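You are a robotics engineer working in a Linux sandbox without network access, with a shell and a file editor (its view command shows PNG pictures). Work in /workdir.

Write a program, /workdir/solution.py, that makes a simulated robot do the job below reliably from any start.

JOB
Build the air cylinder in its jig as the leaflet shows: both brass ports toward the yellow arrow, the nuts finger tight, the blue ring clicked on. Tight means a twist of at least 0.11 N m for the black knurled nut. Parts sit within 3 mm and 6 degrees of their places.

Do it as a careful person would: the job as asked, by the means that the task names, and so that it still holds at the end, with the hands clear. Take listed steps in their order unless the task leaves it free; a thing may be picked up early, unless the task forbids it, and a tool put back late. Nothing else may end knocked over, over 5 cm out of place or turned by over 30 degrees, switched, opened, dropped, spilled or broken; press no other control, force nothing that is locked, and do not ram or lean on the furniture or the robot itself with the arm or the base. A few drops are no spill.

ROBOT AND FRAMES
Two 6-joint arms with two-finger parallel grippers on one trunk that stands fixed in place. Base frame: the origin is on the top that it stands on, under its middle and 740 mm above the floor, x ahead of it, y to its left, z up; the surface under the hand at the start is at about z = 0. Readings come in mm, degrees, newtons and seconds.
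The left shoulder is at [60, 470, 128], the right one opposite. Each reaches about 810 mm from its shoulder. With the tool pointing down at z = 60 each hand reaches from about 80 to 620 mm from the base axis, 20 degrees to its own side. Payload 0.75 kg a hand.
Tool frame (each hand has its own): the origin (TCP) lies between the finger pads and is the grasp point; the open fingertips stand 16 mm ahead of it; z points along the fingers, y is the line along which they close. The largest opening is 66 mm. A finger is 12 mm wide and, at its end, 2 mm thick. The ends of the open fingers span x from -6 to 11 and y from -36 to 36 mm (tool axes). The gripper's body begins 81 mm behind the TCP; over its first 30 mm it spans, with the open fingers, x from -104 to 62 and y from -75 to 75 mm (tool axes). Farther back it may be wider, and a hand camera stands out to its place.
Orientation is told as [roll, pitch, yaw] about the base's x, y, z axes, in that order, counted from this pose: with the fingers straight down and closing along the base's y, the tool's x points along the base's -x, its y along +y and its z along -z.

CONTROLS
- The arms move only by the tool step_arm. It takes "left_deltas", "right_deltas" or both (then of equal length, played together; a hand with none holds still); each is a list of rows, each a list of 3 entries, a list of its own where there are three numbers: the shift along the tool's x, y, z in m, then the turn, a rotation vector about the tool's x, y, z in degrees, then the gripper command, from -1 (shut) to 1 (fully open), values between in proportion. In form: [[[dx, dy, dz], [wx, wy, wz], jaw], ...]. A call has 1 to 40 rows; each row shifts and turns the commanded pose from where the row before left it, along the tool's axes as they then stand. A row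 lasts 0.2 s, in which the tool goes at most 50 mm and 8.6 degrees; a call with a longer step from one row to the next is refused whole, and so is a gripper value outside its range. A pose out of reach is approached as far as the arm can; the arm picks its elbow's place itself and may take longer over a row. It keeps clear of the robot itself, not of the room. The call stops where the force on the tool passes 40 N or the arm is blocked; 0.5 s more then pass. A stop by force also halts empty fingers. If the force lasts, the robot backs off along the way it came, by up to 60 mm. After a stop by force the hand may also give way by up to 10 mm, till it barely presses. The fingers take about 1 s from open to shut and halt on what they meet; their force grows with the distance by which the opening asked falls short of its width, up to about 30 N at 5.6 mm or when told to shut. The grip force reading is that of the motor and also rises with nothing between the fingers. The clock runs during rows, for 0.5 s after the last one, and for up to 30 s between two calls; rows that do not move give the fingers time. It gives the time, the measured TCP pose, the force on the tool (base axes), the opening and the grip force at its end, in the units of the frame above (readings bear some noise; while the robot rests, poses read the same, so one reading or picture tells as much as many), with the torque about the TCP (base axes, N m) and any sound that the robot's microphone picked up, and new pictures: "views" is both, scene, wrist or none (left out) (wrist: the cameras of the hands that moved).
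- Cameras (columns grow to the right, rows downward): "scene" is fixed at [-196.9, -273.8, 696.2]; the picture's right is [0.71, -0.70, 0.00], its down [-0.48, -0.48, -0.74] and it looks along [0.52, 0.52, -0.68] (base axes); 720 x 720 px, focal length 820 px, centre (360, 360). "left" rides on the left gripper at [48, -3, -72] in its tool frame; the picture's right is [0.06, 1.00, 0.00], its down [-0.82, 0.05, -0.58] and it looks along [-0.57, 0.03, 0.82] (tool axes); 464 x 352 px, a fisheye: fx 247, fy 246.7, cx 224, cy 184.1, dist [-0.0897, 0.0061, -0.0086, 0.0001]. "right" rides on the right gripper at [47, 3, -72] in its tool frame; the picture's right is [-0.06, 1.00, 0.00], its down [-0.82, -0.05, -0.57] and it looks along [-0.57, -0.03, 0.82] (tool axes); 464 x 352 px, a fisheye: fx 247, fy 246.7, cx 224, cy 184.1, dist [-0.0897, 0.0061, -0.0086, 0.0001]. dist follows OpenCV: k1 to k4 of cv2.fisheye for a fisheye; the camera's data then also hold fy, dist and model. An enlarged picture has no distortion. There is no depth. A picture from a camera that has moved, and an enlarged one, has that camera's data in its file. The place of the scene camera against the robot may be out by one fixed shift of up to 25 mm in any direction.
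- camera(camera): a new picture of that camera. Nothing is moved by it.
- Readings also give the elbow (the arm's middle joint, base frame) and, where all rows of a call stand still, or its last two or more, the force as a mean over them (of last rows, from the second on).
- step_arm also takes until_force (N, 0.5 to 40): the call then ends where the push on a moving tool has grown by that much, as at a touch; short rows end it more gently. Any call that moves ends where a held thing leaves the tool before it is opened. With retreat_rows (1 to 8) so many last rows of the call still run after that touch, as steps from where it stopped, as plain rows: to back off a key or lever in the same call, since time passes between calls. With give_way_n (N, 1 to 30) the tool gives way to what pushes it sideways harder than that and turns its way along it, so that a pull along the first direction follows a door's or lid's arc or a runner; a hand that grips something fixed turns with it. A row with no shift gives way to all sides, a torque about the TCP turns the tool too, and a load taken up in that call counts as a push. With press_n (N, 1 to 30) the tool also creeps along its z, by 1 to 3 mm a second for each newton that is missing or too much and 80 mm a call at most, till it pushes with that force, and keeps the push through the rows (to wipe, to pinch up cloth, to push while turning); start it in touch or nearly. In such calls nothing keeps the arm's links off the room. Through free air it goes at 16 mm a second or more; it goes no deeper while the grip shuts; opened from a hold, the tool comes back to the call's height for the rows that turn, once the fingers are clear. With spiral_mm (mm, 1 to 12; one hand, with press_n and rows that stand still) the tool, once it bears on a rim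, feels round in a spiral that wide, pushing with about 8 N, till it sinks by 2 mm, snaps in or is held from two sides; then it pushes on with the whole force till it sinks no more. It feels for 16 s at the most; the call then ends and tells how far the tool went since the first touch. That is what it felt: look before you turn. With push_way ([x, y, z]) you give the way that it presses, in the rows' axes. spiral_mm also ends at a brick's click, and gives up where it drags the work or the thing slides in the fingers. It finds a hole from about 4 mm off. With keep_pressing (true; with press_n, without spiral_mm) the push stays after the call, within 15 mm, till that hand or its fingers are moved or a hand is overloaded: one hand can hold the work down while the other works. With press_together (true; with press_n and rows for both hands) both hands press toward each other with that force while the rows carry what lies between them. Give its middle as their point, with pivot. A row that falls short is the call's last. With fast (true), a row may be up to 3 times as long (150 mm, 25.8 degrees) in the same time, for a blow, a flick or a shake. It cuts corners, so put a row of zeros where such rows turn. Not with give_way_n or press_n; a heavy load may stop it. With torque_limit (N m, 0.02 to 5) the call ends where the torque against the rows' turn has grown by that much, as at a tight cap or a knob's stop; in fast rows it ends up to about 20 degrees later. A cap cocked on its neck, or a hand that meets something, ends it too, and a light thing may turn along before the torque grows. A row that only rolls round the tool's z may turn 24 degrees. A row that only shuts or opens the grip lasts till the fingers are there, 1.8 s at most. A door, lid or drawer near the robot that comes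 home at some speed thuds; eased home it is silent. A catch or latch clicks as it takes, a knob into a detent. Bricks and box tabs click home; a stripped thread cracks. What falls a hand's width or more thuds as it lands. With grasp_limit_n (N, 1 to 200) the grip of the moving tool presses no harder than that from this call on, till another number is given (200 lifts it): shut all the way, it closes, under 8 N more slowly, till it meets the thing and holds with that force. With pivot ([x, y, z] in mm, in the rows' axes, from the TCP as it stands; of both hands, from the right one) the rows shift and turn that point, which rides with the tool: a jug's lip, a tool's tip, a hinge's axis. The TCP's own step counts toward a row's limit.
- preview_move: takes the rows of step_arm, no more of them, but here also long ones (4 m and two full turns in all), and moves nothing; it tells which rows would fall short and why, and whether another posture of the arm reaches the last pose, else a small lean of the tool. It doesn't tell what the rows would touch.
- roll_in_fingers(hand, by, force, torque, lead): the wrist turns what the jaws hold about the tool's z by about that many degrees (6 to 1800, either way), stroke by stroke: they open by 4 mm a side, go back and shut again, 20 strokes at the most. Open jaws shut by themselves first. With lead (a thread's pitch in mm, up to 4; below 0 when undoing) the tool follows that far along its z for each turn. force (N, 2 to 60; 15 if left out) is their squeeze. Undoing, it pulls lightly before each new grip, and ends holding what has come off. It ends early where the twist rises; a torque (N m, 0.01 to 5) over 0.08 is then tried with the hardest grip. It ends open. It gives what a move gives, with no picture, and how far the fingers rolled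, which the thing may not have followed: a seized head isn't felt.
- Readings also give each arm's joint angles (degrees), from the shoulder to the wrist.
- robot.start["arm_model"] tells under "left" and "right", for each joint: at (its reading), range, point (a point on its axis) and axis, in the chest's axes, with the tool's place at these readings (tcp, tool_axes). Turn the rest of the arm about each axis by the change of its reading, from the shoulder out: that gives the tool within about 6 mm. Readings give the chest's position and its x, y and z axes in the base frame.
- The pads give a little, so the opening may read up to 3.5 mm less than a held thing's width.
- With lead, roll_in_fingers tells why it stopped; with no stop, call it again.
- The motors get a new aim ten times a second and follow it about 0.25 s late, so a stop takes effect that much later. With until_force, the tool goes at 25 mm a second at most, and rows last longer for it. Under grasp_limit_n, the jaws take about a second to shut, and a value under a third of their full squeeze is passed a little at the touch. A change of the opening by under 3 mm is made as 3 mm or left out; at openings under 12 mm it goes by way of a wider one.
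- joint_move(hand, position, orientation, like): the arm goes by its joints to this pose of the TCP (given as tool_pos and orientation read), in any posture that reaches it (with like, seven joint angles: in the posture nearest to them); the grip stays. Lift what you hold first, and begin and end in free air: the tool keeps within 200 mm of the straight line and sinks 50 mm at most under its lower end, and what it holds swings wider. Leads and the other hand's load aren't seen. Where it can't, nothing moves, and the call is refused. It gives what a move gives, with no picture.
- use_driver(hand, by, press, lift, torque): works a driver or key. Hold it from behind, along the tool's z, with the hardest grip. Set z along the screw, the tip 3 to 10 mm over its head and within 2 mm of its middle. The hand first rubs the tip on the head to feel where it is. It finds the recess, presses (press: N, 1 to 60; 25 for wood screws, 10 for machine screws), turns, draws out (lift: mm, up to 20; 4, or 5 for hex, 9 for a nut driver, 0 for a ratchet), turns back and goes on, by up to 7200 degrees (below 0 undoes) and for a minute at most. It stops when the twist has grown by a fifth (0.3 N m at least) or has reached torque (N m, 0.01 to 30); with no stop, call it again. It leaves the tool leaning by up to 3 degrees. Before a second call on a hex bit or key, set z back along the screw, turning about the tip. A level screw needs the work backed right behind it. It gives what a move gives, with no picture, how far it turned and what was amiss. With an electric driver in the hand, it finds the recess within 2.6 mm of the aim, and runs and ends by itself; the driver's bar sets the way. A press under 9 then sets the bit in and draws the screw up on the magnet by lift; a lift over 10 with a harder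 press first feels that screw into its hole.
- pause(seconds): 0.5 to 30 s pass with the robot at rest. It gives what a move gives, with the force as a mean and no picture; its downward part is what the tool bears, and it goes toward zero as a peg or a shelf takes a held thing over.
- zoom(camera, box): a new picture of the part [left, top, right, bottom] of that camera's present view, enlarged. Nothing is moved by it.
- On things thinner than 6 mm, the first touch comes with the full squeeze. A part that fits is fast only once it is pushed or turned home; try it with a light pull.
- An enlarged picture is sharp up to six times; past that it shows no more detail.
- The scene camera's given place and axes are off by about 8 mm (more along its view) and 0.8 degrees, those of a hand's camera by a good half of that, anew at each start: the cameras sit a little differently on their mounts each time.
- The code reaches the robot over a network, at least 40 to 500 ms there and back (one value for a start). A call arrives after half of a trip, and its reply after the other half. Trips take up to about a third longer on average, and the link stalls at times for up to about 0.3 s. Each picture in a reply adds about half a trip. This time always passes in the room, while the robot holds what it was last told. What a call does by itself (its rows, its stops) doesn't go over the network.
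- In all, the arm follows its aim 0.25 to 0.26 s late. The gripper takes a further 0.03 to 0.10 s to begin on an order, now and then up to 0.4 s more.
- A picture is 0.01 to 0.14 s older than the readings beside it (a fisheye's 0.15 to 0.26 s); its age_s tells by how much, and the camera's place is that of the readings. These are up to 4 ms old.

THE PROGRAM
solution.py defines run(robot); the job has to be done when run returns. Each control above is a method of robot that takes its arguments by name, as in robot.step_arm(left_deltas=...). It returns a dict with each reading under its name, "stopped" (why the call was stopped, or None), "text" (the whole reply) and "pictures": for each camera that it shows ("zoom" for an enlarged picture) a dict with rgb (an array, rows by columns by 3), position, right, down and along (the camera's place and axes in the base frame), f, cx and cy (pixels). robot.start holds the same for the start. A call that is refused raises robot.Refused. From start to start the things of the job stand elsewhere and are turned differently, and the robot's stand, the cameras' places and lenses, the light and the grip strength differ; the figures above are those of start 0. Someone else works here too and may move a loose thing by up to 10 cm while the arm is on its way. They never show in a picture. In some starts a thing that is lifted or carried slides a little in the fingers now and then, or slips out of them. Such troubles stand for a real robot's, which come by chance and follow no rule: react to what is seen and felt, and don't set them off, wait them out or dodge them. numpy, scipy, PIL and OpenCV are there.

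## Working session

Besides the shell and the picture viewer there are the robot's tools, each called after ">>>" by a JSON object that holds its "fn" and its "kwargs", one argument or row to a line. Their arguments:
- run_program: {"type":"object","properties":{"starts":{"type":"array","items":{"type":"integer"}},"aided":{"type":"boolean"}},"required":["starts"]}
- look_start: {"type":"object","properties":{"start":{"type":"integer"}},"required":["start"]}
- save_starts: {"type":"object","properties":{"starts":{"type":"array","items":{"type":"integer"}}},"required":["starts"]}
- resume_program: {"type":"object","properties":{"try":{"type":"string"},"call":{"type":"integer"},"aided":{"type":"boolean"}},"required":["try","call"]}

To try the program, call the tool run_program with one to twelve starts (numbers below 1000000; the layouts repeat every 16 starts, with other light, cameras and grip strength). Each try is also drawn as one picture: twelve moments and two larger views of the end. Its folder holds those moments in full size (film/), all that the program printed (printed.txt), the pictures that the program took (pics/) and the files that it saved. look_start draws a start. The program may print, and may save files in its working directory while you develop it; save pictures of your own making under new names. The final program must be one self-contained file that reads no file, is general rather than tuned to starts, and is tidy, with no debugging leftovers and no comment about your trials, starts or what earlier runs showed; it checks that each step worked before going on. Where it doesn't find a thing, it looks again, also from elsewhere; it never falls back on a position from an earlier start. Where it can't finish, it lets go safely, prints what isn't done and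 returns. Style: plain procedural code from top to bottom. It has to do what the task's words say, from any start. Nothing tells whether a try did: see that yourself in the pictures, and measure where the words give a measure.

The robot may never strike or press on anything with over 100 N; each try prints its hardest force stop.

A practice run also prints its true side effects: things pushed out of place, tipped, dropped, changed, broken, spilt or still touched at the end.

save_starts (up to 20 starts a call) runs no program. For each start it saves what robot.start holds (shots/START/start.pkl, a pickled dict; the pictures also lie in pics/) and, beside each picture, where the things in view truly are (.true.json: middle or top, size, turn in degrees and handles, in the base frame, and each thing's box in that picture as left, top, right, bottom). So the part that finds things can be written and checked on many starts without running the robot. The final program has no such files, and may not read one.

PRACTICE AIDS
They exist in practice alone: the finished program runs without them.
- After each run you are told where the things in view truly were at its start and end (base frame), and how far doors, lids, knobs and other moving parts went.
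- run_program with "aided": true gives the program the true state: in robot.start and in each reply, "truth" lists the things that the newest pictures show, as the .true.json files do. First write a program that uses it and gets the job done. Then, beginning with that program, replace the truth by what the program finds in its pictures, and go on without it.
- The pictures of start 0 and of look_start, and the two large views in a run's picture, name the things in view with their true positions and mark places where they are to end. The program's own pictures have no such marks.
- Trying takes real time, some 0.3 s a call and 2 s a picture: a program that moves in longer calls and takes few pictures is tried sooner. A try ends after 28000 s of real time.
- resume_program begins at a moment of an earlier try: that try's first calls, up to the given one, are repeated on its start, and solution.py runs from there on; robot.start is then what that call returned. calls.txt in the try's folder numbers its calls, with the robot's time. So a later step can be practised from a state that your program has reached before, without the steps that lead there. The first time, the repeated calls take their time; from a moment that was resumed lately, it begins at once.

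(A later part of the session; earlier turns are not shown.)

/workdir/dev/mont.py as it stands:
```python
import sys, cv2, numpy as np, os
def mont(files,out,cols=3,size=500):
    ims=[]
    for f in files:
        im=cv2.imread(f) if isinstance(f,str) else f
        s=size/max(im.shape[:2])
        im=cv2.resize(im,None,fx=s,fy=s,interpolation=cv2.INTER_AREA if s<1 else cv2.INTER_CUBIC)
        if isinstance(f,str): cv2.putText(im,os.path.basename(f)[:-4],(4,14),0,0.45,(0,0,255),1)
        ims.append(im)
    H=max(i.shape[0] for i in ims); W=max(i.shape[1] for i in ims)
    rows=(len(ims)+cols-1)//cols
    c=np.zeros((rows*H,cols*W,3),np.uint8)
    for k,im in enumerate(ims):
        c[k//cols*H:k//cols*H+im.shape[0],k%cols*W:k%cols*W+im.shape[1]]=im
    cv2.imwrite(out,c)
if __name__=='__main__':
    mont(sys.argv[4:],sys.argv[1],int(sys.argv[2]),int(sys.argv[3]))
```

View /workdir/start0/pics/000_scene.png

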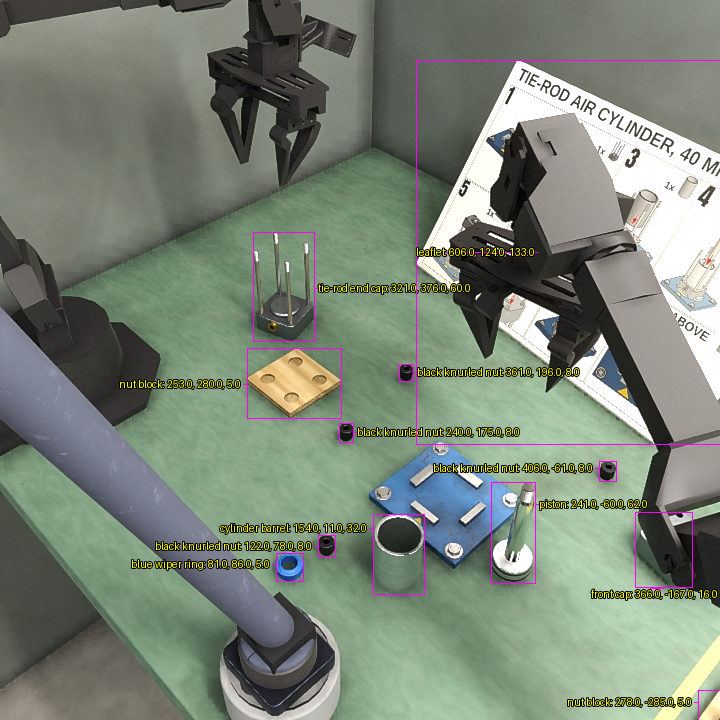

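```bash
cd /workdir && cat dev/exp2.py && cat dev/armfit.py && cat dev/fing.py && ls runs runs/005_start1 runs/005_start1/pics | head -80
```

```text
import numpy as np
from scipy.spatial.transform import Rotation as Rot
R0=np.diag([-1.,1,-1])
def pose(r,h):
    T=np.eye(4); T[:3,:3]=Rot.from_euler('xyz',r[h+'_orientation'],degrees=True).as_matrix()@R0; T[:3,3]=r[h+'_tool_pos']; return T
def Rz(a):
    c,s=np.cos(a),np.sin(a); return np.array([[c,-s,0],[s,c,0],[0,0,1]])
def Ry(a):
    c,s=np.cos(a),np.sin(a); return np.array([[c,0,s],[0,1,0],[-s,0,c]])
SH={'left':np.array([60,470,128.]),'right':np.array([60,-470,128.])}
LT=199.7
def fk(h,q):
    A=Rz(q[0])@Ry(q[1]); B=A@Ry(q[2]); R=B@Rz(q[3])@Ry(q[4])@Rz(q[5])
    T=np.eye(4); T[:3,:3]=R; T[:3,3]=SH[h]+A@[60,0,300]+B@[0,0,300]+R@[0,0,LT]; return T
def ik(h,T,near=None):
    w=T[:3,3]-LT*T[:3,2]-SH[h]; q0=np.arctan2(w[1],w[0]); r=np.hypot(w[0],w[1]); d=np.hypot(r,w[2]); L=np.hypot(60,300); b=np.arctan2(60,300)
    c=(d*d-L*L-300**2)/(2*L*300)
    if abs(c)>1: return None
    e=np.arccos(c); q1=np.arctan2(r,w[2])-np.arctan2(300*np.sin(e),L+300*np.cos(e))-b; q2=e+b
    M=(Rz(q0)@Ry(q1+q2)).T@T[:3,:3]
    q=np.array([q0,q1,q2,np.arctan2(M[1,2],M[0,2]),np.arccos(M[2,2]),np.arctan2(M[2,1],-M[2,0])])
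    return q
def qread(r,h):
    q=np.radians(r[h+'_joint angles'])[[0,1,3,4,5,6]]
    return q*([-1,1,1,-1,1,-1] if h=='left' else 1)
import pickle, cv2
def mk(p,rpy=(0,0,0)):
    T=np.eye(4); T[:3,:3]=Rot.from_euler('xyz',rpy,degrees=True).as_matrix()@R0; T[:3,3]=p; return T
LOG=[]; MOV=[]
def run(robot):
    H=('left','right'); cmd={h:pose(robot.start,h) for h in H}; last={}
    def play(paths,jaw=1.0,tag='',still=1):
        n=max(len(p) for p in paths.values())+still; kw={}
        for h,P in paths.items():
            rows=[]
            for T in P+[P[-1]]*(n-len(P)):
                D=np.linalg.inv(cmd[h])@T; cmd[h]=T
                rows.append([list(D[:3,3]/1000),list(Rot.from_matrix(D[:3,:3]).as_rotvec(degrees=True)),jaw])
            kw[h+'_deltas']=rows
        r=robot.step_arm(**kw); last['r']={k:v for k,v in r.items() if k not in('pictures','text')}
        MOV.append(dict(tag=tag,read=last['r'],cmd=dict(cmd),n=n))
        if r['stopped']: print(tag,r['stopped'])
    def path(h,T,step=30):
        A=cmd[h]; rv=Rot.from_matrix(A[:3,:3].T@T[:3,:3]).as_rotvec(); d=T[:3,3]-A[:3,3]
        n=int(max(1,np.ceil(np.linalg.norm(d)/step),np.ceil(np.degrees(np.linalg.norm(rv))/8))); out=[]
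        for i in range(1,n+1):
            B=np.eye(4); B[:3,:3]=A[:3,:3]@Rot.from_rotvec(rv*i/n).as_matrix(); B[:3,3]=A[:3,3]+d*i/n; out.append(B)
        return out
    def go(h,T,**kw): play({h:path(h,T)},**kw)
    def shot(h,P,tag):
        p=robot.start['pictures'][h]; C=np.eye(4); C[:3,:3]=np.array([p['right'],p['down'],p['along']]).T; C[:3,3]=p['position']
        C=pose(last['r'],h)@np.linalg.inv(pose(robot.start,h))@C
        X=(np.array(P,float)-C[:3,3])@C[:3,:3]; xy=X[:,:2]/X[:,2:]; lo,hi=xy.min(0),xy.max(0); m=(lo+hi)/2; s=(hi-lo).max()/2
        K=np.array([[p['f'],0,p['cx']],[0,p['fy'],p['cy']],[0,0,1]])
        uv=cv2.fisheye.distortPoints(np.array([[m-[s,0],m+[s,0],m-[0,s],m+[0,s]]]),K,np.array(p['dist']))[0]
        box=[max(0,uv[0,0]),max(0,uv[2,1]),min(464,uv[1,0]),min(352,uv[3,1])]
        try: z=robot.zoom(camera=h,box=[int(b) for b in box])['pictures']['zoom']
        except robot.Refused as e: print(e,box); return
        LOG.append(dict(tag=tag,hand=h,box=box,want=(m,s),pic=z,read=last['r']))
    blk=[t for t in robot.start['truth'] if t['name']=='nut block' and t['size'][0]==80]
    jig=np.array([blk[0]['centre'][0],blk[0]['centre'][1]-240,0])
    J=[jig+[a,b,10] for a in(-66,66) for b in(-70,70)]
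    park={'left':mk([300,330,230]),'right':mk([300,-300,230])}
    play({h:path(h,park[h]) for h in H},tag='park')
    rng=np.random.default_rng(1)
    for post in (0,1):
        if post: play({'left':path('left',mk([260,80,170])),'right':path('right',mk([400,-140,170]))},tag='park')
        steps=[.2]*8+[-.2]*14+[.1]*2+[.4]*5+[.1]*5+[-1.5,-.1,-.1,-.1,-.1,3,.1,.1,-3,-.1,-.1]
        for s in steps:
            play({h:[fk(h,ik(h,cmd[h])+np.radians(s)*np.array([.5,1,-1,.6,.6,.6])*k/n) for n in [int(np.ceil(abs(s)))] for k in range(1,n+1)] for h in H},tag='ramp')
    play({h:path(h,park[h]) for h in H},tag='park')
    for h,sg in(('left',1),('right',-1)):
        o=jig+[0,0,150] if h=='left' else jig+[0,-60,150]
        for p,rpy in [(o,(0,0,0)),(o,(0,0,-90*sg)),(o,(0,0,-170*sg)),(o,(0,0,-90*sg)),(o,(0,0,70*sg)),(o+[0,0,40],(-20*sg,0,0)),(o+[0,30*sg,30],(0,20,-60*sg)),(o+[0,20*sg,30],(0,-20,-60*sg)),([160,200*sg,170],(0,0,-50*sg)),([300,300*sg,200],(0,0,-100*sg)),([400,170*sg,180],(0,0,-120*sg))]:
            go(h,mk(p,rpy),tag='pose',still=2); shot(h,J,'jig')
        go(h,mk([250,250*sg,200]),tag='pose')
        for j in(1,0,-0.7):
            go(h,cmd[h],jaw=j,still=6); T=pose(last['r'],h)
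            shot(h,[T[:3,:3]@[0,y*(20+16*j+12),z]+T[:3,3] for y in(-1,1) for z in(-10,16)],'finger')
        go(h,park[h])
    pickle.dump(dict(log=LOG,mov=MOV,start=robot.start,jig=jig),open('log.pkl','wb'))
import sys; sys.path.insert(0,'dev')
from vis0 import *; from kin import *
import pickle
from scipy.optimize import least_squares
np.set_printoptions(suppress=True,linewidth=190)
res=pickle.load(open('dev/out/armerr2.pkl','rb'))
def mount(h):
    out=[]
    for s,hh,r,Cr,M,W in res:
        if hh==h: out.append(np.linalg.inv(pose(r,h))@Cr)
    T=np.eye(4); T[:3,:3]=Rot.from_matrix([o[:3,:3] for o in out]).mean().as_matrix(); T[:3,3]=[47.5,-3 if h=='left' else 3,-72]; return T
D=np.pi/180
blocks=dict(q=(6,3*D),base=(3,10),baser=(3,2*D),cam=(3,4),camr=(3,.5*D),grav=(3,2*D),length=(4,3),tool=(3,2*D),world=(3,3*D))
def model(h,q,P,T0):
    g=lambda k:P.get(k,np.zeros(blocks[k][0]))
    p=q[1]+q[2]; z=fk(h,q)[:3,2]; r=z@[np.cos(q[0]),np.sin(q[0]),0]
    G=np.array([0,np.sin(q[1]+.2)*.6+np.sin(p)*.4+.1*r,np.sin(p)+.25*r,0,r,0])
    dq=g('q')+np.array([0,*g('grav')[:2],0,g('grav')[2],0])*G; q=q+dq; L=g('length')
    A=Rz(q[0])@Ry(q[1]); B=A@Ry(q[2]); R=B@Rz(q[3])@Ry(q[4])@Rz(q[5])
    T=np.eye(4); T[:3,:3]=R; T[:3,3]=A@[59.55+L[0],0,300+L[1]]+B@[0,0,300+L[2]]+R@[0,0,LT+L[3]]
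    T=twist(np.r_[SH[h]+g('base'),g('baser')])@T@twist(np.r_[0,0,0,g('tool')])
    T[:3,:3]=Rot.from_rotvec(g('world')).as_matrix()@T[:3,:3]
    return T@twist(np.r_[g('cam'),0,0,0])@T0@twist(np.r_[0,0,0,g('camr')])
for use in (['base','world','cam','camr'],['q','base','cam','camr'],['q','base','baser','cam','camr'],['q','base','cam','camr','grav'],['q','base','world','cam','camr'],['q','base','world','cam','camr','grav'],list(blocks)):
  print(use)
  for s in(1,9):
    for h in('left','right'):
        data=[(ik(h,pose(r,h))*.5+.5*qread(r,h),M,W) for ss,hh,r,Cr,M,W in res if (ss,hh)==(s,h)]; T0=mount(h)
        sig=np.concatenate([[blocks[k][1]]*blocks[k][0] for k in use])
        def un(x):
            P={};i=0
            for k in use: P[k]=(x*sig)[i:i+blocks[k][0]]; i+=blocks[k][0]
            return P
        def f(x):
            P=un(x); out=[]
            for q,M,W in data:
                E=np.linalg.inv(W)@model(h,q,P,T0)@M; out+=[E[:3,3]/.4,Rot.from_matrix(E[:3,:3]).as_rotvec(degrees=True)/.15]
            return np.r_[np.ravel(out),x]
        o=least_squares(f,np.zeros(len(sig))); r=o.fun[:-len(sig)].reshape(-1,6)*[.4,.4,.4,.15,.15,.15]
        P=un(o.x)
        print('  ',s,h,'rms',np.sqrt((r**2).mean(0)).round(2),round(o.cost*2),*[f"{k}{(v/(D if blocks[k][1]<1 else 1)).round(1)}" for k,v in P.items()] if len(use) in(4,6) else '')
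import sys; sys.path.insert(0,'dev')
from vis0 import *; from kin import *; from mont import mont
import pickle
from scipy.optimize import least_squares
np.set_printoptions(suppress=True,linewidth=190)
res=pickle.load(open('dev/out/armerr2.pkl','rb'))
def mount(h):
    out=[np.linalg.inv(pose(r,h))@Cr for s,hh,r,Cr,M,W in res if hh==h]
    T=np.eye(4); T[:3,:3]=Rot.from_matrix([o[:3,:3] for o in out]).mean().as_matrix(); T[:3,3]=[47.5,-3 if h=='left' else 3,-72]; return T
for h in('left','right'): print(h,Rot.from_matrix(mount(h)[:3,:3]).as_rotvec(degrees=True),mount(h)[:3,:3].T.round(4))
cams=[(1,'left',[2.6,3.5]),(1,'right',[1.0,2.0]),(9,'left',[-3.2,2.3]),(9,'right',[2.4,-.4]),(3,'left',None),(3,'right',None)]
items=[]
for k,(s,h,_) in enumerate(cams):
    for l in pickle.load(open(f'runs/005_start{s}/log.pkl','rb'))['log']:
        if l['tag']=='finger' and l['hand']==h: items.append((k,l['pic'],l['read'][h+'_finger_gap']))
T0=[mount(h) for s,h,_ in cams]
def E(g,gap):
    xa,xb,y0,xb2,yb2,xa2,ya2,th=g; out=[]
    for s in(1,-1):
        P=lambda x,y,z:[x,s*(gap/2+y0+y),z]
        out+=[line(P(xa,0,16),P(xb,0,16),8),line(P(xb,0,16),P(xb2,yb2,-14),20),line(P(xa,th,16),P(xa2,ya2,-4),20),line(P(xa,0,16),P(xa,th,16),2)]
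    return np.vstack(out)
def UV(x,k,p,gap):
    M=np.linalg.inv(twist(np.r_[x[8+6*k:11+6*k],0,0,0])@T0[k]@twist(np.r_[0,0,0,np.radians(x[11+6*k:14+6*k])])); e=E(x[:8],gap); f=lambda X:proj(p,X@M[:3,:3].T+M[:3,3])
    uv=f(e[:,:3]); t=f(e[:,:3]+.01*e[:,3:])-uv; t/=np.linalg.norm(t,axis=1)[:,None]; return uv,np.c_[t[:,1],-t[:,0]]
x=np.r_[6,-6,0,-10,0,14,14,1.5,np.zeros(36)]
for k,c in enumerate(cams):
    if c[2]: x[8+6*k:10+6*k]=c[2]
def dark_search(p,uv,n,R):
    m=cv2.GaussianBlur(p['rgb'].max(2).astype(np.float32),(0,0),.7); q=dict(L=np.dstack([np.clip(m,40,90)/40]*2)); return search(q,uv,n,R)
for R in(60,50,40,30,20,15,10,6,4,3,2):
    obs=[]
    for k,p,gap in items:
        uv,n=UV(x,k,p,gap); off,w=(dark_search if R>3 else search)(p,uv,n,R); w*=(uv>0).all(1)&(uv<463).all(1); obs.append((uv+off[:,None]*n,w/(1+(off/(.5*R))**2))); p['dbg']=(uv,n,off,w)
    def f(x):
        out=[]
        for (k,p,gap),(q,w) in zip(items,obs):
            uv,n=UV(x,k,p,gap); out.append(((q-uv)*n).sum(1)*np.sqrt(w)/R)
        for k,c in enumerate(cams):
            out+=[(x[8+6*k:10+6*k]-c[2])/.3 if c[2] else x[8+6*k:10+6*k]/3,[x[10+6*k]/3],x[11+6*k:14+6*k]/.3]
        out.append([x[4]/.5,(x[7]-1.5)/1,x[2]/1])
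        return np.concatenate(out)
    x=least_squares(f,x,max_nfev=8).x
print(x[:8].round(2)); print(x[8:].reshape(-1,6).round(2)); print([(gap,round(np.mean((abs(p['dbg'][2])<1)&(p['dbg'][3]>0)),2)) for k,p,gap in items])
mont([draw(p) for k,p,gap in items[:3]+items[9:12]],'dev/out/a.png',3,464)
runs:
002_start4
003_start10
003_start11
003_start2
004_start5
005_start1
005_start3
005_start9
006_start4
006_start8

runs/005_start1:
calls.txt
film
film.png
log.pkl
pics
printed.txt
solution.py

runs/005_start1/pics:
000_left.json
000_left.png
000_right.json
000_right.png
000_scene.json
000_scene.png
114_zoom.json
114_zoom.png
117_zoom.json
117_zoom.png
119_zoom.json
119_zoom.png
122_zoom.json
122_zoom.png
124_zoom.json
124_zoom.png
127_zoom.json
127_zoom.png
129_zoom.json
129_zoom.png
131_zoom.json
131_zoom.png
134_zoom.json
134_zoom.png
136_zoom.json
136_zoom.png
138_zoom.json
138_zoom.png
142_zoom.json
142_zoom.png
144_zoom.json
144_zoom.png
146_zoom.json
146_zoom.png
150_zoom.json
150_zoom.png
153_zoom.json
153_zoom.png
155_zoom.json
155_zoom.png
157_zoom.json
157_zoom.png
160_zoom.json
160_zoom.png
162_zoom.json
162_zoom.png
164_zoom.json
164_zoom.png
166_zoom.json
166_zoom.png
169_zoom.json
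169_zoom.png
171_zoom.json
171_zoom.png
173_zoom.json
173_zoom.png
177_zoom.json
177_zoom.png
```

```bash
cd /workdir && python3 dev/mont.py dev/out/a.png 7 280 runs/005_start1/pics/*_zoom.png && python3 dev/mont.py dev/out/b.png 4 464 shots/{0,3,11,13}/pics/*left.png shots/{0,3,11,13}/pics/*right.png; ls shots/0 shots/0/pics
```

```text
shots/0:
pics
start.pkl

shots/0/pics:
000_left.json
000_left.png
000_left.true.json
000_right.json
000_right.png
000_right.true.json
000_scene.json
000_scene.png
000_scene.true.json
```

View /workdir/dev/out/a.png

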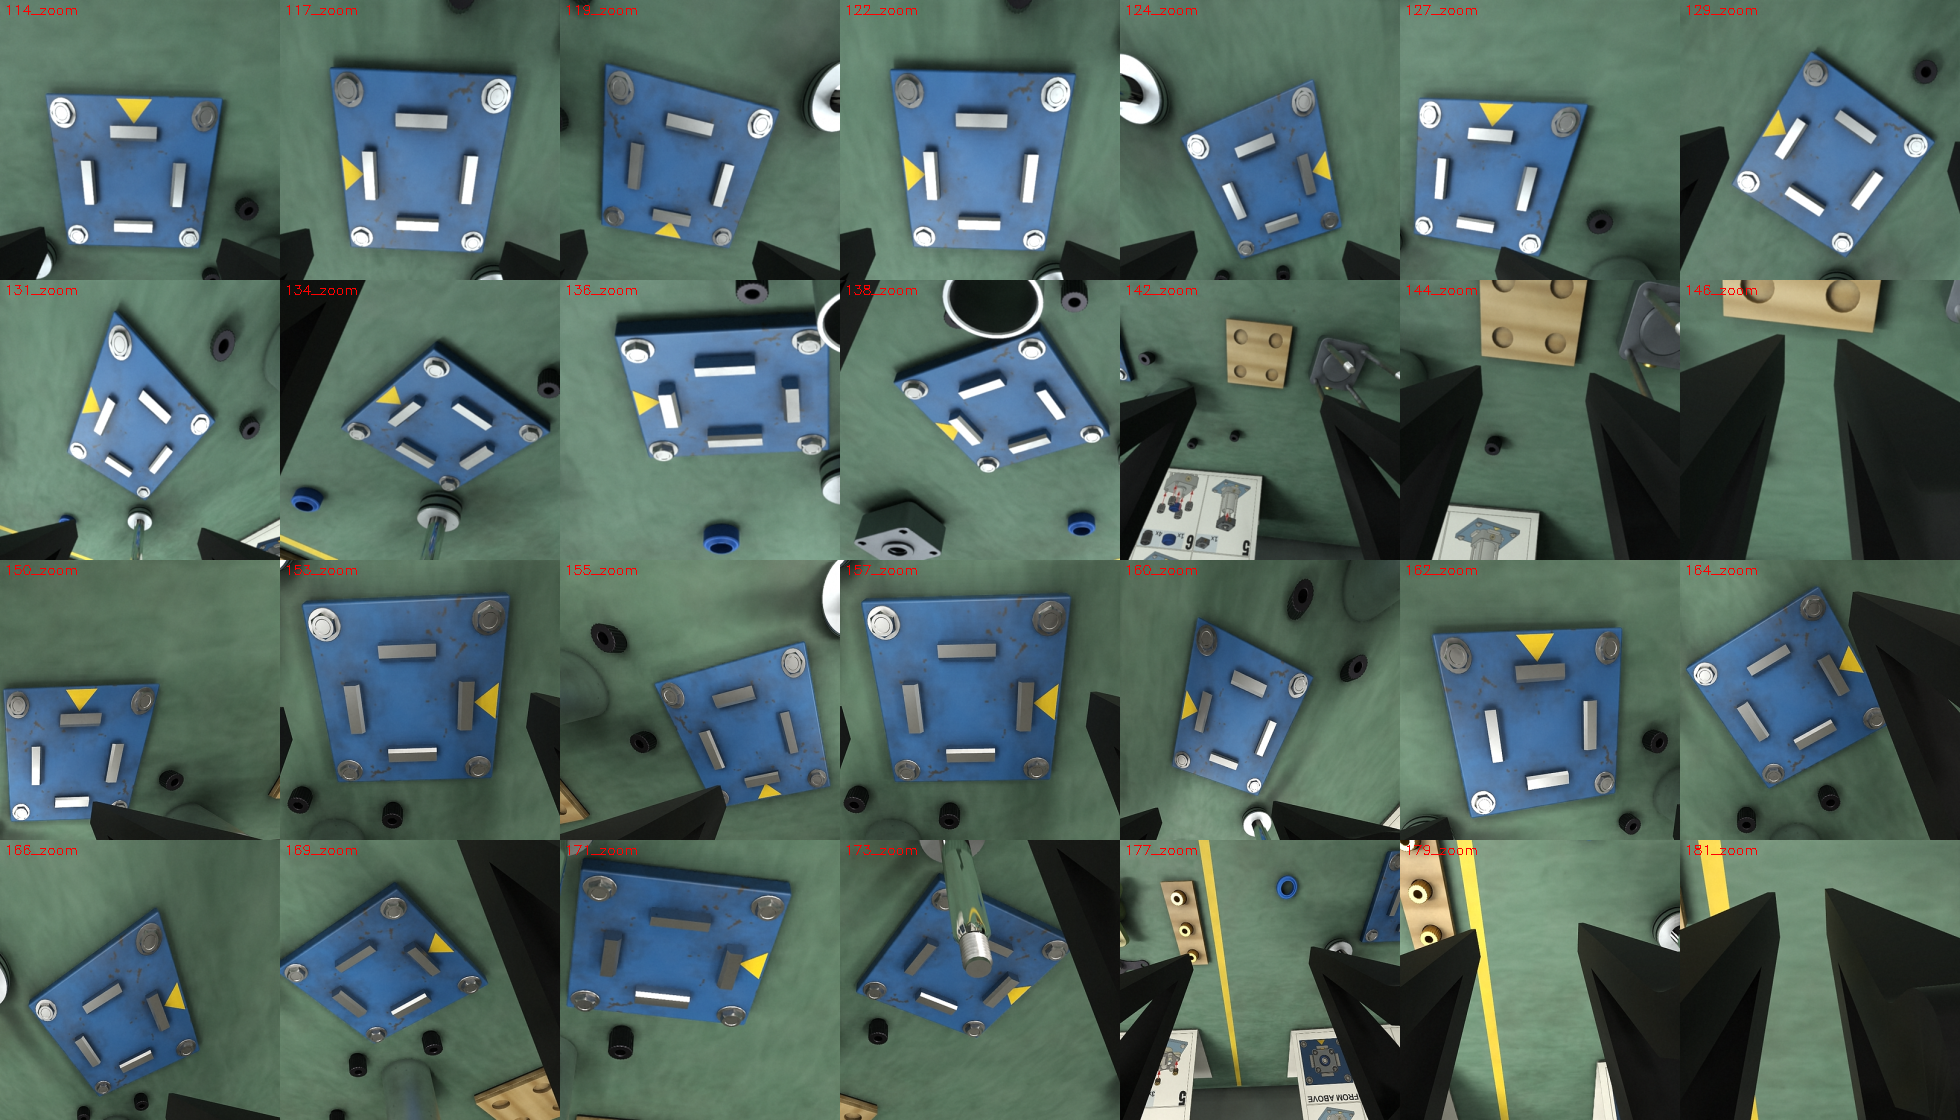

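View /workdir/dev/out/b.png

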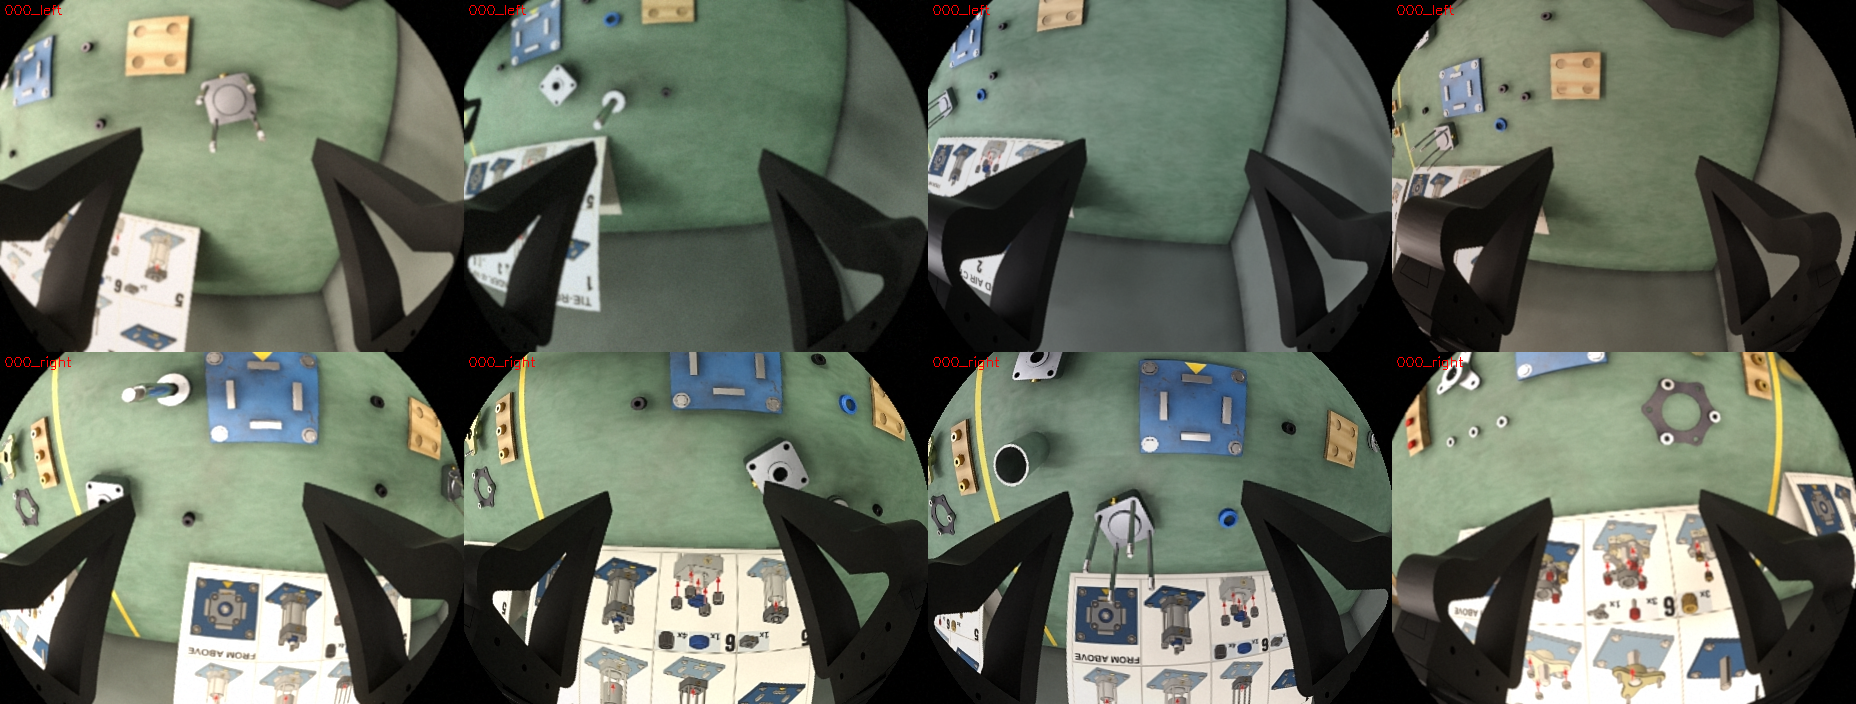

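```bash
cd /workdir && python3 - <<'E'
import pickle,numpy as np
for s in range(16):
    r=pickle.load(open(f'shots/{s}/start.pkl','rb'))
    print(s,r['left_tool_pos'],r['right_tool_pos'],r['left_joint angles'][3],r['right_joint angles'][3], np.round(r['pictures']['scene']['position']))
print(r.keys()); print(r['pictures']['left'].keys()); print([ (j['range']) for j in r['arm_model']['left']['joints']] if 'joints' in r['arm_model']['left'] else r['arm_model']['left'])
E
python3 - <<'E'
import json
for s in (0,13):
  for t in json.load(open(f'/workdir/shots/{s}/pics/000_scene.true.json'))['things'] if 'things' in json.load(open(f'/workdir/shots/{s}/pics/000_scene.true.json')) else json.load(open(f'/workdir/shots/{s}/pics/000_scene.true.json')): print(s,t)
E
```

```text
0 [304.8, 369.9, 246.6] [287.7, 4.3, 209.2] 104.4 26.4 [-197. -274.  696.]
1 [324.2, 139.5, 210.4] [333.4, -111.5, 210.0] 75.7 67.1 [ 37.  85. 928.]
2 [252.8, 371.8, 328.7] [394.6, -470.2, 202.2] 93.4 99.4 [ -35. -446.  929.]
3 [312.1, 279.7, 339.9] [287.5, 15.0, 196.1] 72.6 11.3 [-144.   23. 1337.]
4 [290.1, 302.6, 333.6] [394.8, -469.5, 201.9] 80.9 99.3 [ -68.  -77. 1052.]
5 [339.9, 310.5, 280.0] [284.9, -34.0, 209.0] 86.5 51.1 [-60. 181. 983.]
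6 [279.9, 362.3, 275.5] [394.7, -469.4, 202.0] 101.6 99.3 [  12. -119. 1048.]
7 [272.9, 227.0, 319.5] [286.5, -12.5, 208.9] 76.6 40.1 [-240.  -90. 1323.]
8 [372.4, 412.8, 264.2] [394.8, -469.4, 202.2] 91.0 99.3 [ -65.   40. 1076.]
9 [344.8, 414.5, 263.1] [287.2, -1.7, 209.2] 96.5 32.3 [ 95. 242. 983.]
10 [281.4, 397.6, 288.2] [394.8, -470.5, 202.4] 100.6 99.3 [-190. -494.  905.]
11 [360.4, 456.1, 304.6] [286.5, -23.2, 209.1] 85.1 45.8 [-586. -687.  380.]
12 [386.8, 391.8, 269.9] [345.6, -59.7, 209.2] 85.8 46.5 [ 27. 220. 996.]
13 [250.8, 373.9, 313.0] [394.9, -469.4, 202.1] 97.6 99.3 [ -33. -340. 1026.]
14 [284.8, 306.6, 294.2] [287.3, 4.3, 208.8] 92.0 26.6 [-76.  84. 943.]
15 [323.1, 489.4, 300.4] [394.8, -469.4, 202.2] 92.9 99.3 [-153. -134. 1434.]
dict_keys(['stopped', 'text', 'time', 'left_tool_pos', 'left_orientation', 'left_contact_force', 'left_torque', 'left_finger_gap', 'left_grasp_force', 'left_joint angles', 'left_elbow', 'right_tool_pos', 'right_orientation', 'right_contact_force', 'right_torque', 'right_finger_gap', 'right_grasp_force', 'right_joint angles', 'right_elbow', 'chest position', 'chest axes', 'pictures', 'arm_model'])
dict_keys(['position', 'right', 'down', 'along', 'f', 'cx', 'cy', 'fy', 'dist', 'model', 'age_s', 'rgb'])
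{'at': [-4.25, -15.83, 0.0, 92.87, 0.06, 104.11, -4.21], 'range': [[-175.0, 175.0], [-104.0, 70.0], [0.0, 0.0], [2.0, 178.0], [-175.0, 175.0], [-105.0, 126.0], [-175.0, 175.0]], 'point': [[60.0, 470.0, -48.0], [60.0, 470.0, 0.0], [60.0, 470.0, 0.0], [35.5, 468.2, 304.9], [229.9, 482.6, 349.7], [327.1, 489.8, 372.2], [325.0, 489.6, 267.4]], 'axis': [[0.0, 0.0, -1.0], [-0.074, 0.9973, 0.0], [0.0, 0.0, 0.0], [-0.074, 0.9973, 0.0], [-0.9719, -0.0721, -0.2242], [-0.0738, 0.9973, -0.0009], [0.02, 0.0024, 0.9998]], 'slides': [False, False, False, False, False, False, False], 'tcp': [323.2, 489.3, 172.5], 'tool_axes': [[-0.9998, -0.0011, 0.0192], [-0.0012, 1.0, -0.0024], [-0.0192, -0.0024, -0.9998]]}
0 {'name': 'tie-rod end cap', 'centre': [321.0, 376.0, 60.0], 'size': [58.0, 61.0, 120.0], 'yaw': -72.0, 'tilt': 0, 'foot_top_z': [0.0, 120.0], 'box': [253, 232, 314, 341]}
0 {'name': 'cylinder barrel', 'centre': [154.0, 11.0, 32.0], 'size': [46.0, 46.0, 64.0], 'yaw': -69.0, 'tilt': 0, 'foot_top_z': [0.0, 64.0], 'box': [373, 514, 424, 594]}
0 {'name': 'piston', 'centre': [241.0, -60.0, 62.0], 'size': [39.0, 39.0, 123.0], 'yaw': 74.0, 'tilt': 0, 'foot_top_z': [0.0, 123.0], 'box': [491, 482, 535, 583]}
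0 {'name': 'front cap', 'centre': [366.0, -167.0, 16.0], 'size': [58.0, 61.0, 32.0], 'yaw': -13.0, 'tilt': 0, 'foot_top_z': [0.0, 32.0], 'box': [635, 512, 692, 587]}
0 {'name': 'black knurled nut', 'centre': [240.0, 175.0, 8.0], 'size': [16.0, 16.0, 16.0], 'yaw': -83.0, 'tilt': 0, 'foot_top_z': [0.0, 16.0], 'box': [339, 423, 353, 442]}
0 {'name': 'black knurled nut', 'centre': [406.0, -61.0, 8.0], 'size': [16.0, 16.0, 16.0], 'yaw': -136.0, 'tilt': 0, 'foot_top_z': [0.0, 16.0], 'box': [599, 461, 616, 481]}
0 {'name': 'black knurled nut', 'centre': [361.0, 196.0, 8.0], 'size': [16.0, 16.0, 16.0], 'yaw': -135.0, 'tilt': 0, 'foot_top_z': [0.0, 16.0], 'box': [399, 364, 413, 381]}
0 {'name': 'black knurled nut', 'centre': [122.0, 78.0, 8.0], 'size': [16.0, 16.0, 16.0], 'yaw': 98.0, 'tilt': 0, 'foot_top_z': [0.0, 16.0], 'box': [318, 535, 335, 556]}
0 {'name': 'blue wiper ring', 'centre': [81.0, 86.0, 5.0], 'size': [26.0, 26.0, 10.0], 'yaw': 83.0, 'tilt': 0, 'foot_top_z': [0.0, 10.0], 'box': [276, 553, 303, 581]}
0 {'name': 'nut block', 'centre': [253.0, 280.0, 5.0], 'size': [80.0, 80.0, 10.0], 'yaw': -90.0, 'tilt': 0, 'foot_top_z': [0.0, 10.0], 'box': [247, 348, 341, 418]}
0 {'name': 'brass knurled nut', 'centre': [278.0, -285.0, 14.0], 'size': [16.0, 16.0, 16.0], 'yaw': 90.0, 'tilt': 0, 'foot_top_z': [6.0, 22.0]}
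0 {'name': 'brass knurled nut', 'centre': [318.0, -285.0, 14.0], 'size': [16.0, 16.0, 16.0], 'yaw': 90.0, 'tilt': 0, 'foot_top_z': [6.0, 22.0]}
0 {'name': 'brass knurled nut', 'centre': [238.0, -285.0, 14.0], 'size': [16.0, 16.0, 16.0], 'yaw': 90.0, 'tilt': 0, 'foot_top_z': [6.0, 22.0]}
0 {'name': 'nut block', 'centre': [278.0, -285.0, 5.0], 'size': [40.0, 116.0, 10.0], 'yaw': -90.0, 'tilt': 0, 'foot_top_z': [0.0, 10.0], 'box': [698, 690, 720, 720]}
0 {'name': 'leaflet', 'centre': [606.0, 124.0, 133.0], 'size': [420.0, 193.0, 265.0], 'yaw': -98.0, 'tilt': 0, 'foot_top_z': [0.0, 265.0], 'box': [416, 60, 720, 444]}
0 {'name': 'studded hub', 'centre': [257.0, -383.0, 25.0], 'size': [86.0, 77.0, 49.0], 'yaw': -76.0, 'tilt': 0, 'foot_top_z': [0.0, 49.0]}
13 {'name': 'tie-rod end cap', 'centre': [353.0, -28.0, 60.0], 'size': [58.0, 61.0, 120.0], 'yaw': -180.0, 'tilt': 0, 'foot_top_z': [0.0, 120.0], 'box': [488, 337, 554, 415]}
13 {'name': 'cylinder barrel', 'centre': [272.0, -213.0, 32.0], 'size': [46.0, 46.0, 64.0], 'yaw': 99.0, 'tilt': 0, 'foot_top_z': [0.0, 64.0], 'box': [510, 498, 555, 544]}
13 {'name': 'piston', 'centre': [84.0, 233.0, 62.0], 'size': [39.0, 39.0, 123.0], 'yaw': 48.0, 'tilt': 0, 'foot_top_z': [0.0, 123.0], 'box': [265, 271, 291, 328]}
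13 {'name': 'front cap', 'centre': [80.0, -83.0, 16.0], 'size': [58.0, 61.0, 32.0], 'yaw': -78.0, 'tilt': 0, 'foot_top_z': [0.0, 32.0], 'box': [334, 466, 390, 524]}
13 {'name': 'black knurled nut', 'centre': [266.0, 147.0, 8.0], 'size': [16.0, 16.0, 16.0], 'yaw': -57.0, 'tilt': 0, 'foot_top_z': [0.0, 16.0], 'box': [403, 310, 414, 323]}
13 {'name': 'black knurled nut', 'centre': [281.0, -97.0, 8.0], 'size': [16.0, 16.0, 16.0], 'yaw': 167.0, 'tilt': 0, 'foot_top_z': [0.0, 16.0], 'box': [487, 442, 500, 455]}
13 {'name': 'black knurled nut', 'centre': [142.0, 232.0, 8.0], 'size': [16.0, 16.0, 16.0], 'yaw': 42.0, 'tilt': 0, 'foot_top_z': [0.0, 16.0], 'box': [308, 295, 318, 308]}
13 {'name': 'black knurled nut', 'centre': [286.0, 191.0, 8.0], 'size': [16.0, 16.0, 16.0], 'yaw': 175.0, 'tilt': 0, 'foot_top_z': [0.0, 16.0], 'box': [402, 283, 413, 296]}
13 {'name': 'blue wiper ring', 'centre': [339.0, 129.0, 5.0], 'size': [26.0, 26.0, 10.0], 'yaw': 86.0, 'tilt': 0, 'foot_top_z': [0.0, 10.0], 'box': [446, 301, 463, 319]}
13 {'name': 'bushed flex ring', 'centre': [368.0, -395.0, 7.0], 'size': [84.0, 94.0, 13.0], 'yaw': -65.0, 'tilt': 0, 'foot_top_z': [0.0, 13.0], 'box': [626, 588, 702, 661]}
13 {'name': 'leaflet', 'centre': [587.0, -525.0, 133.0], 'size': [420.0, 193.0, 265.0], 'yaw': -90.0, 'tilt': 0, 'foot_top_z': [0.0, 265.0], 'box': [705, 520, 720, 551]}
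13 {'name': 'studded hub', 'centre': [257.0, -383.0, 25.0], 'size': [86.0, 77.0, 49.0], 'yaw': -76.0, 'tilt': 0, 'foot_top_z': [0.0, 49.0], 'box': [546, 627, 614, 698]}
13 {'name': 'brass knurled nut', 'centre': [318.0, -285.0, 14.0], 'size': [16.0, 16.0, 16.0], 'yaw': 90.0, 'tilt': 0, 'foot_top_z': [6.0, 22.0], 'box': [580, 552, 595, 566]}
13 {'name': 'brass knurled nut', 'centre': [278.0, -285.0, 14.0], 'size': [16.0, 16.0, 16.0], 'yaw': 90.0, 'tilt': 0, 'foot_top_z': [6.0, 22.0], 'box': [554, 565, 569, 579]}
13 {'name': 'nut block', 'centre': [278.0, -285.0, 5.0], 'size': [40.0, 116.0, 10.0], 'yaw': -90.0, 'tilt': 0, 'foot_top_z': [0.0, 10.0], 'box': [514, 541, 605, 607]}
13 {'name': 'brass knurled nut', 'centre': [238.0, -285.0, 14.0], 'size': [16.0, 16.0, 16.0], 'yaw': 90.0, 'tilt': 0, 'foot_top_z': [6.0, 22.0], 'box': [528, 578, 542, 592]}
```

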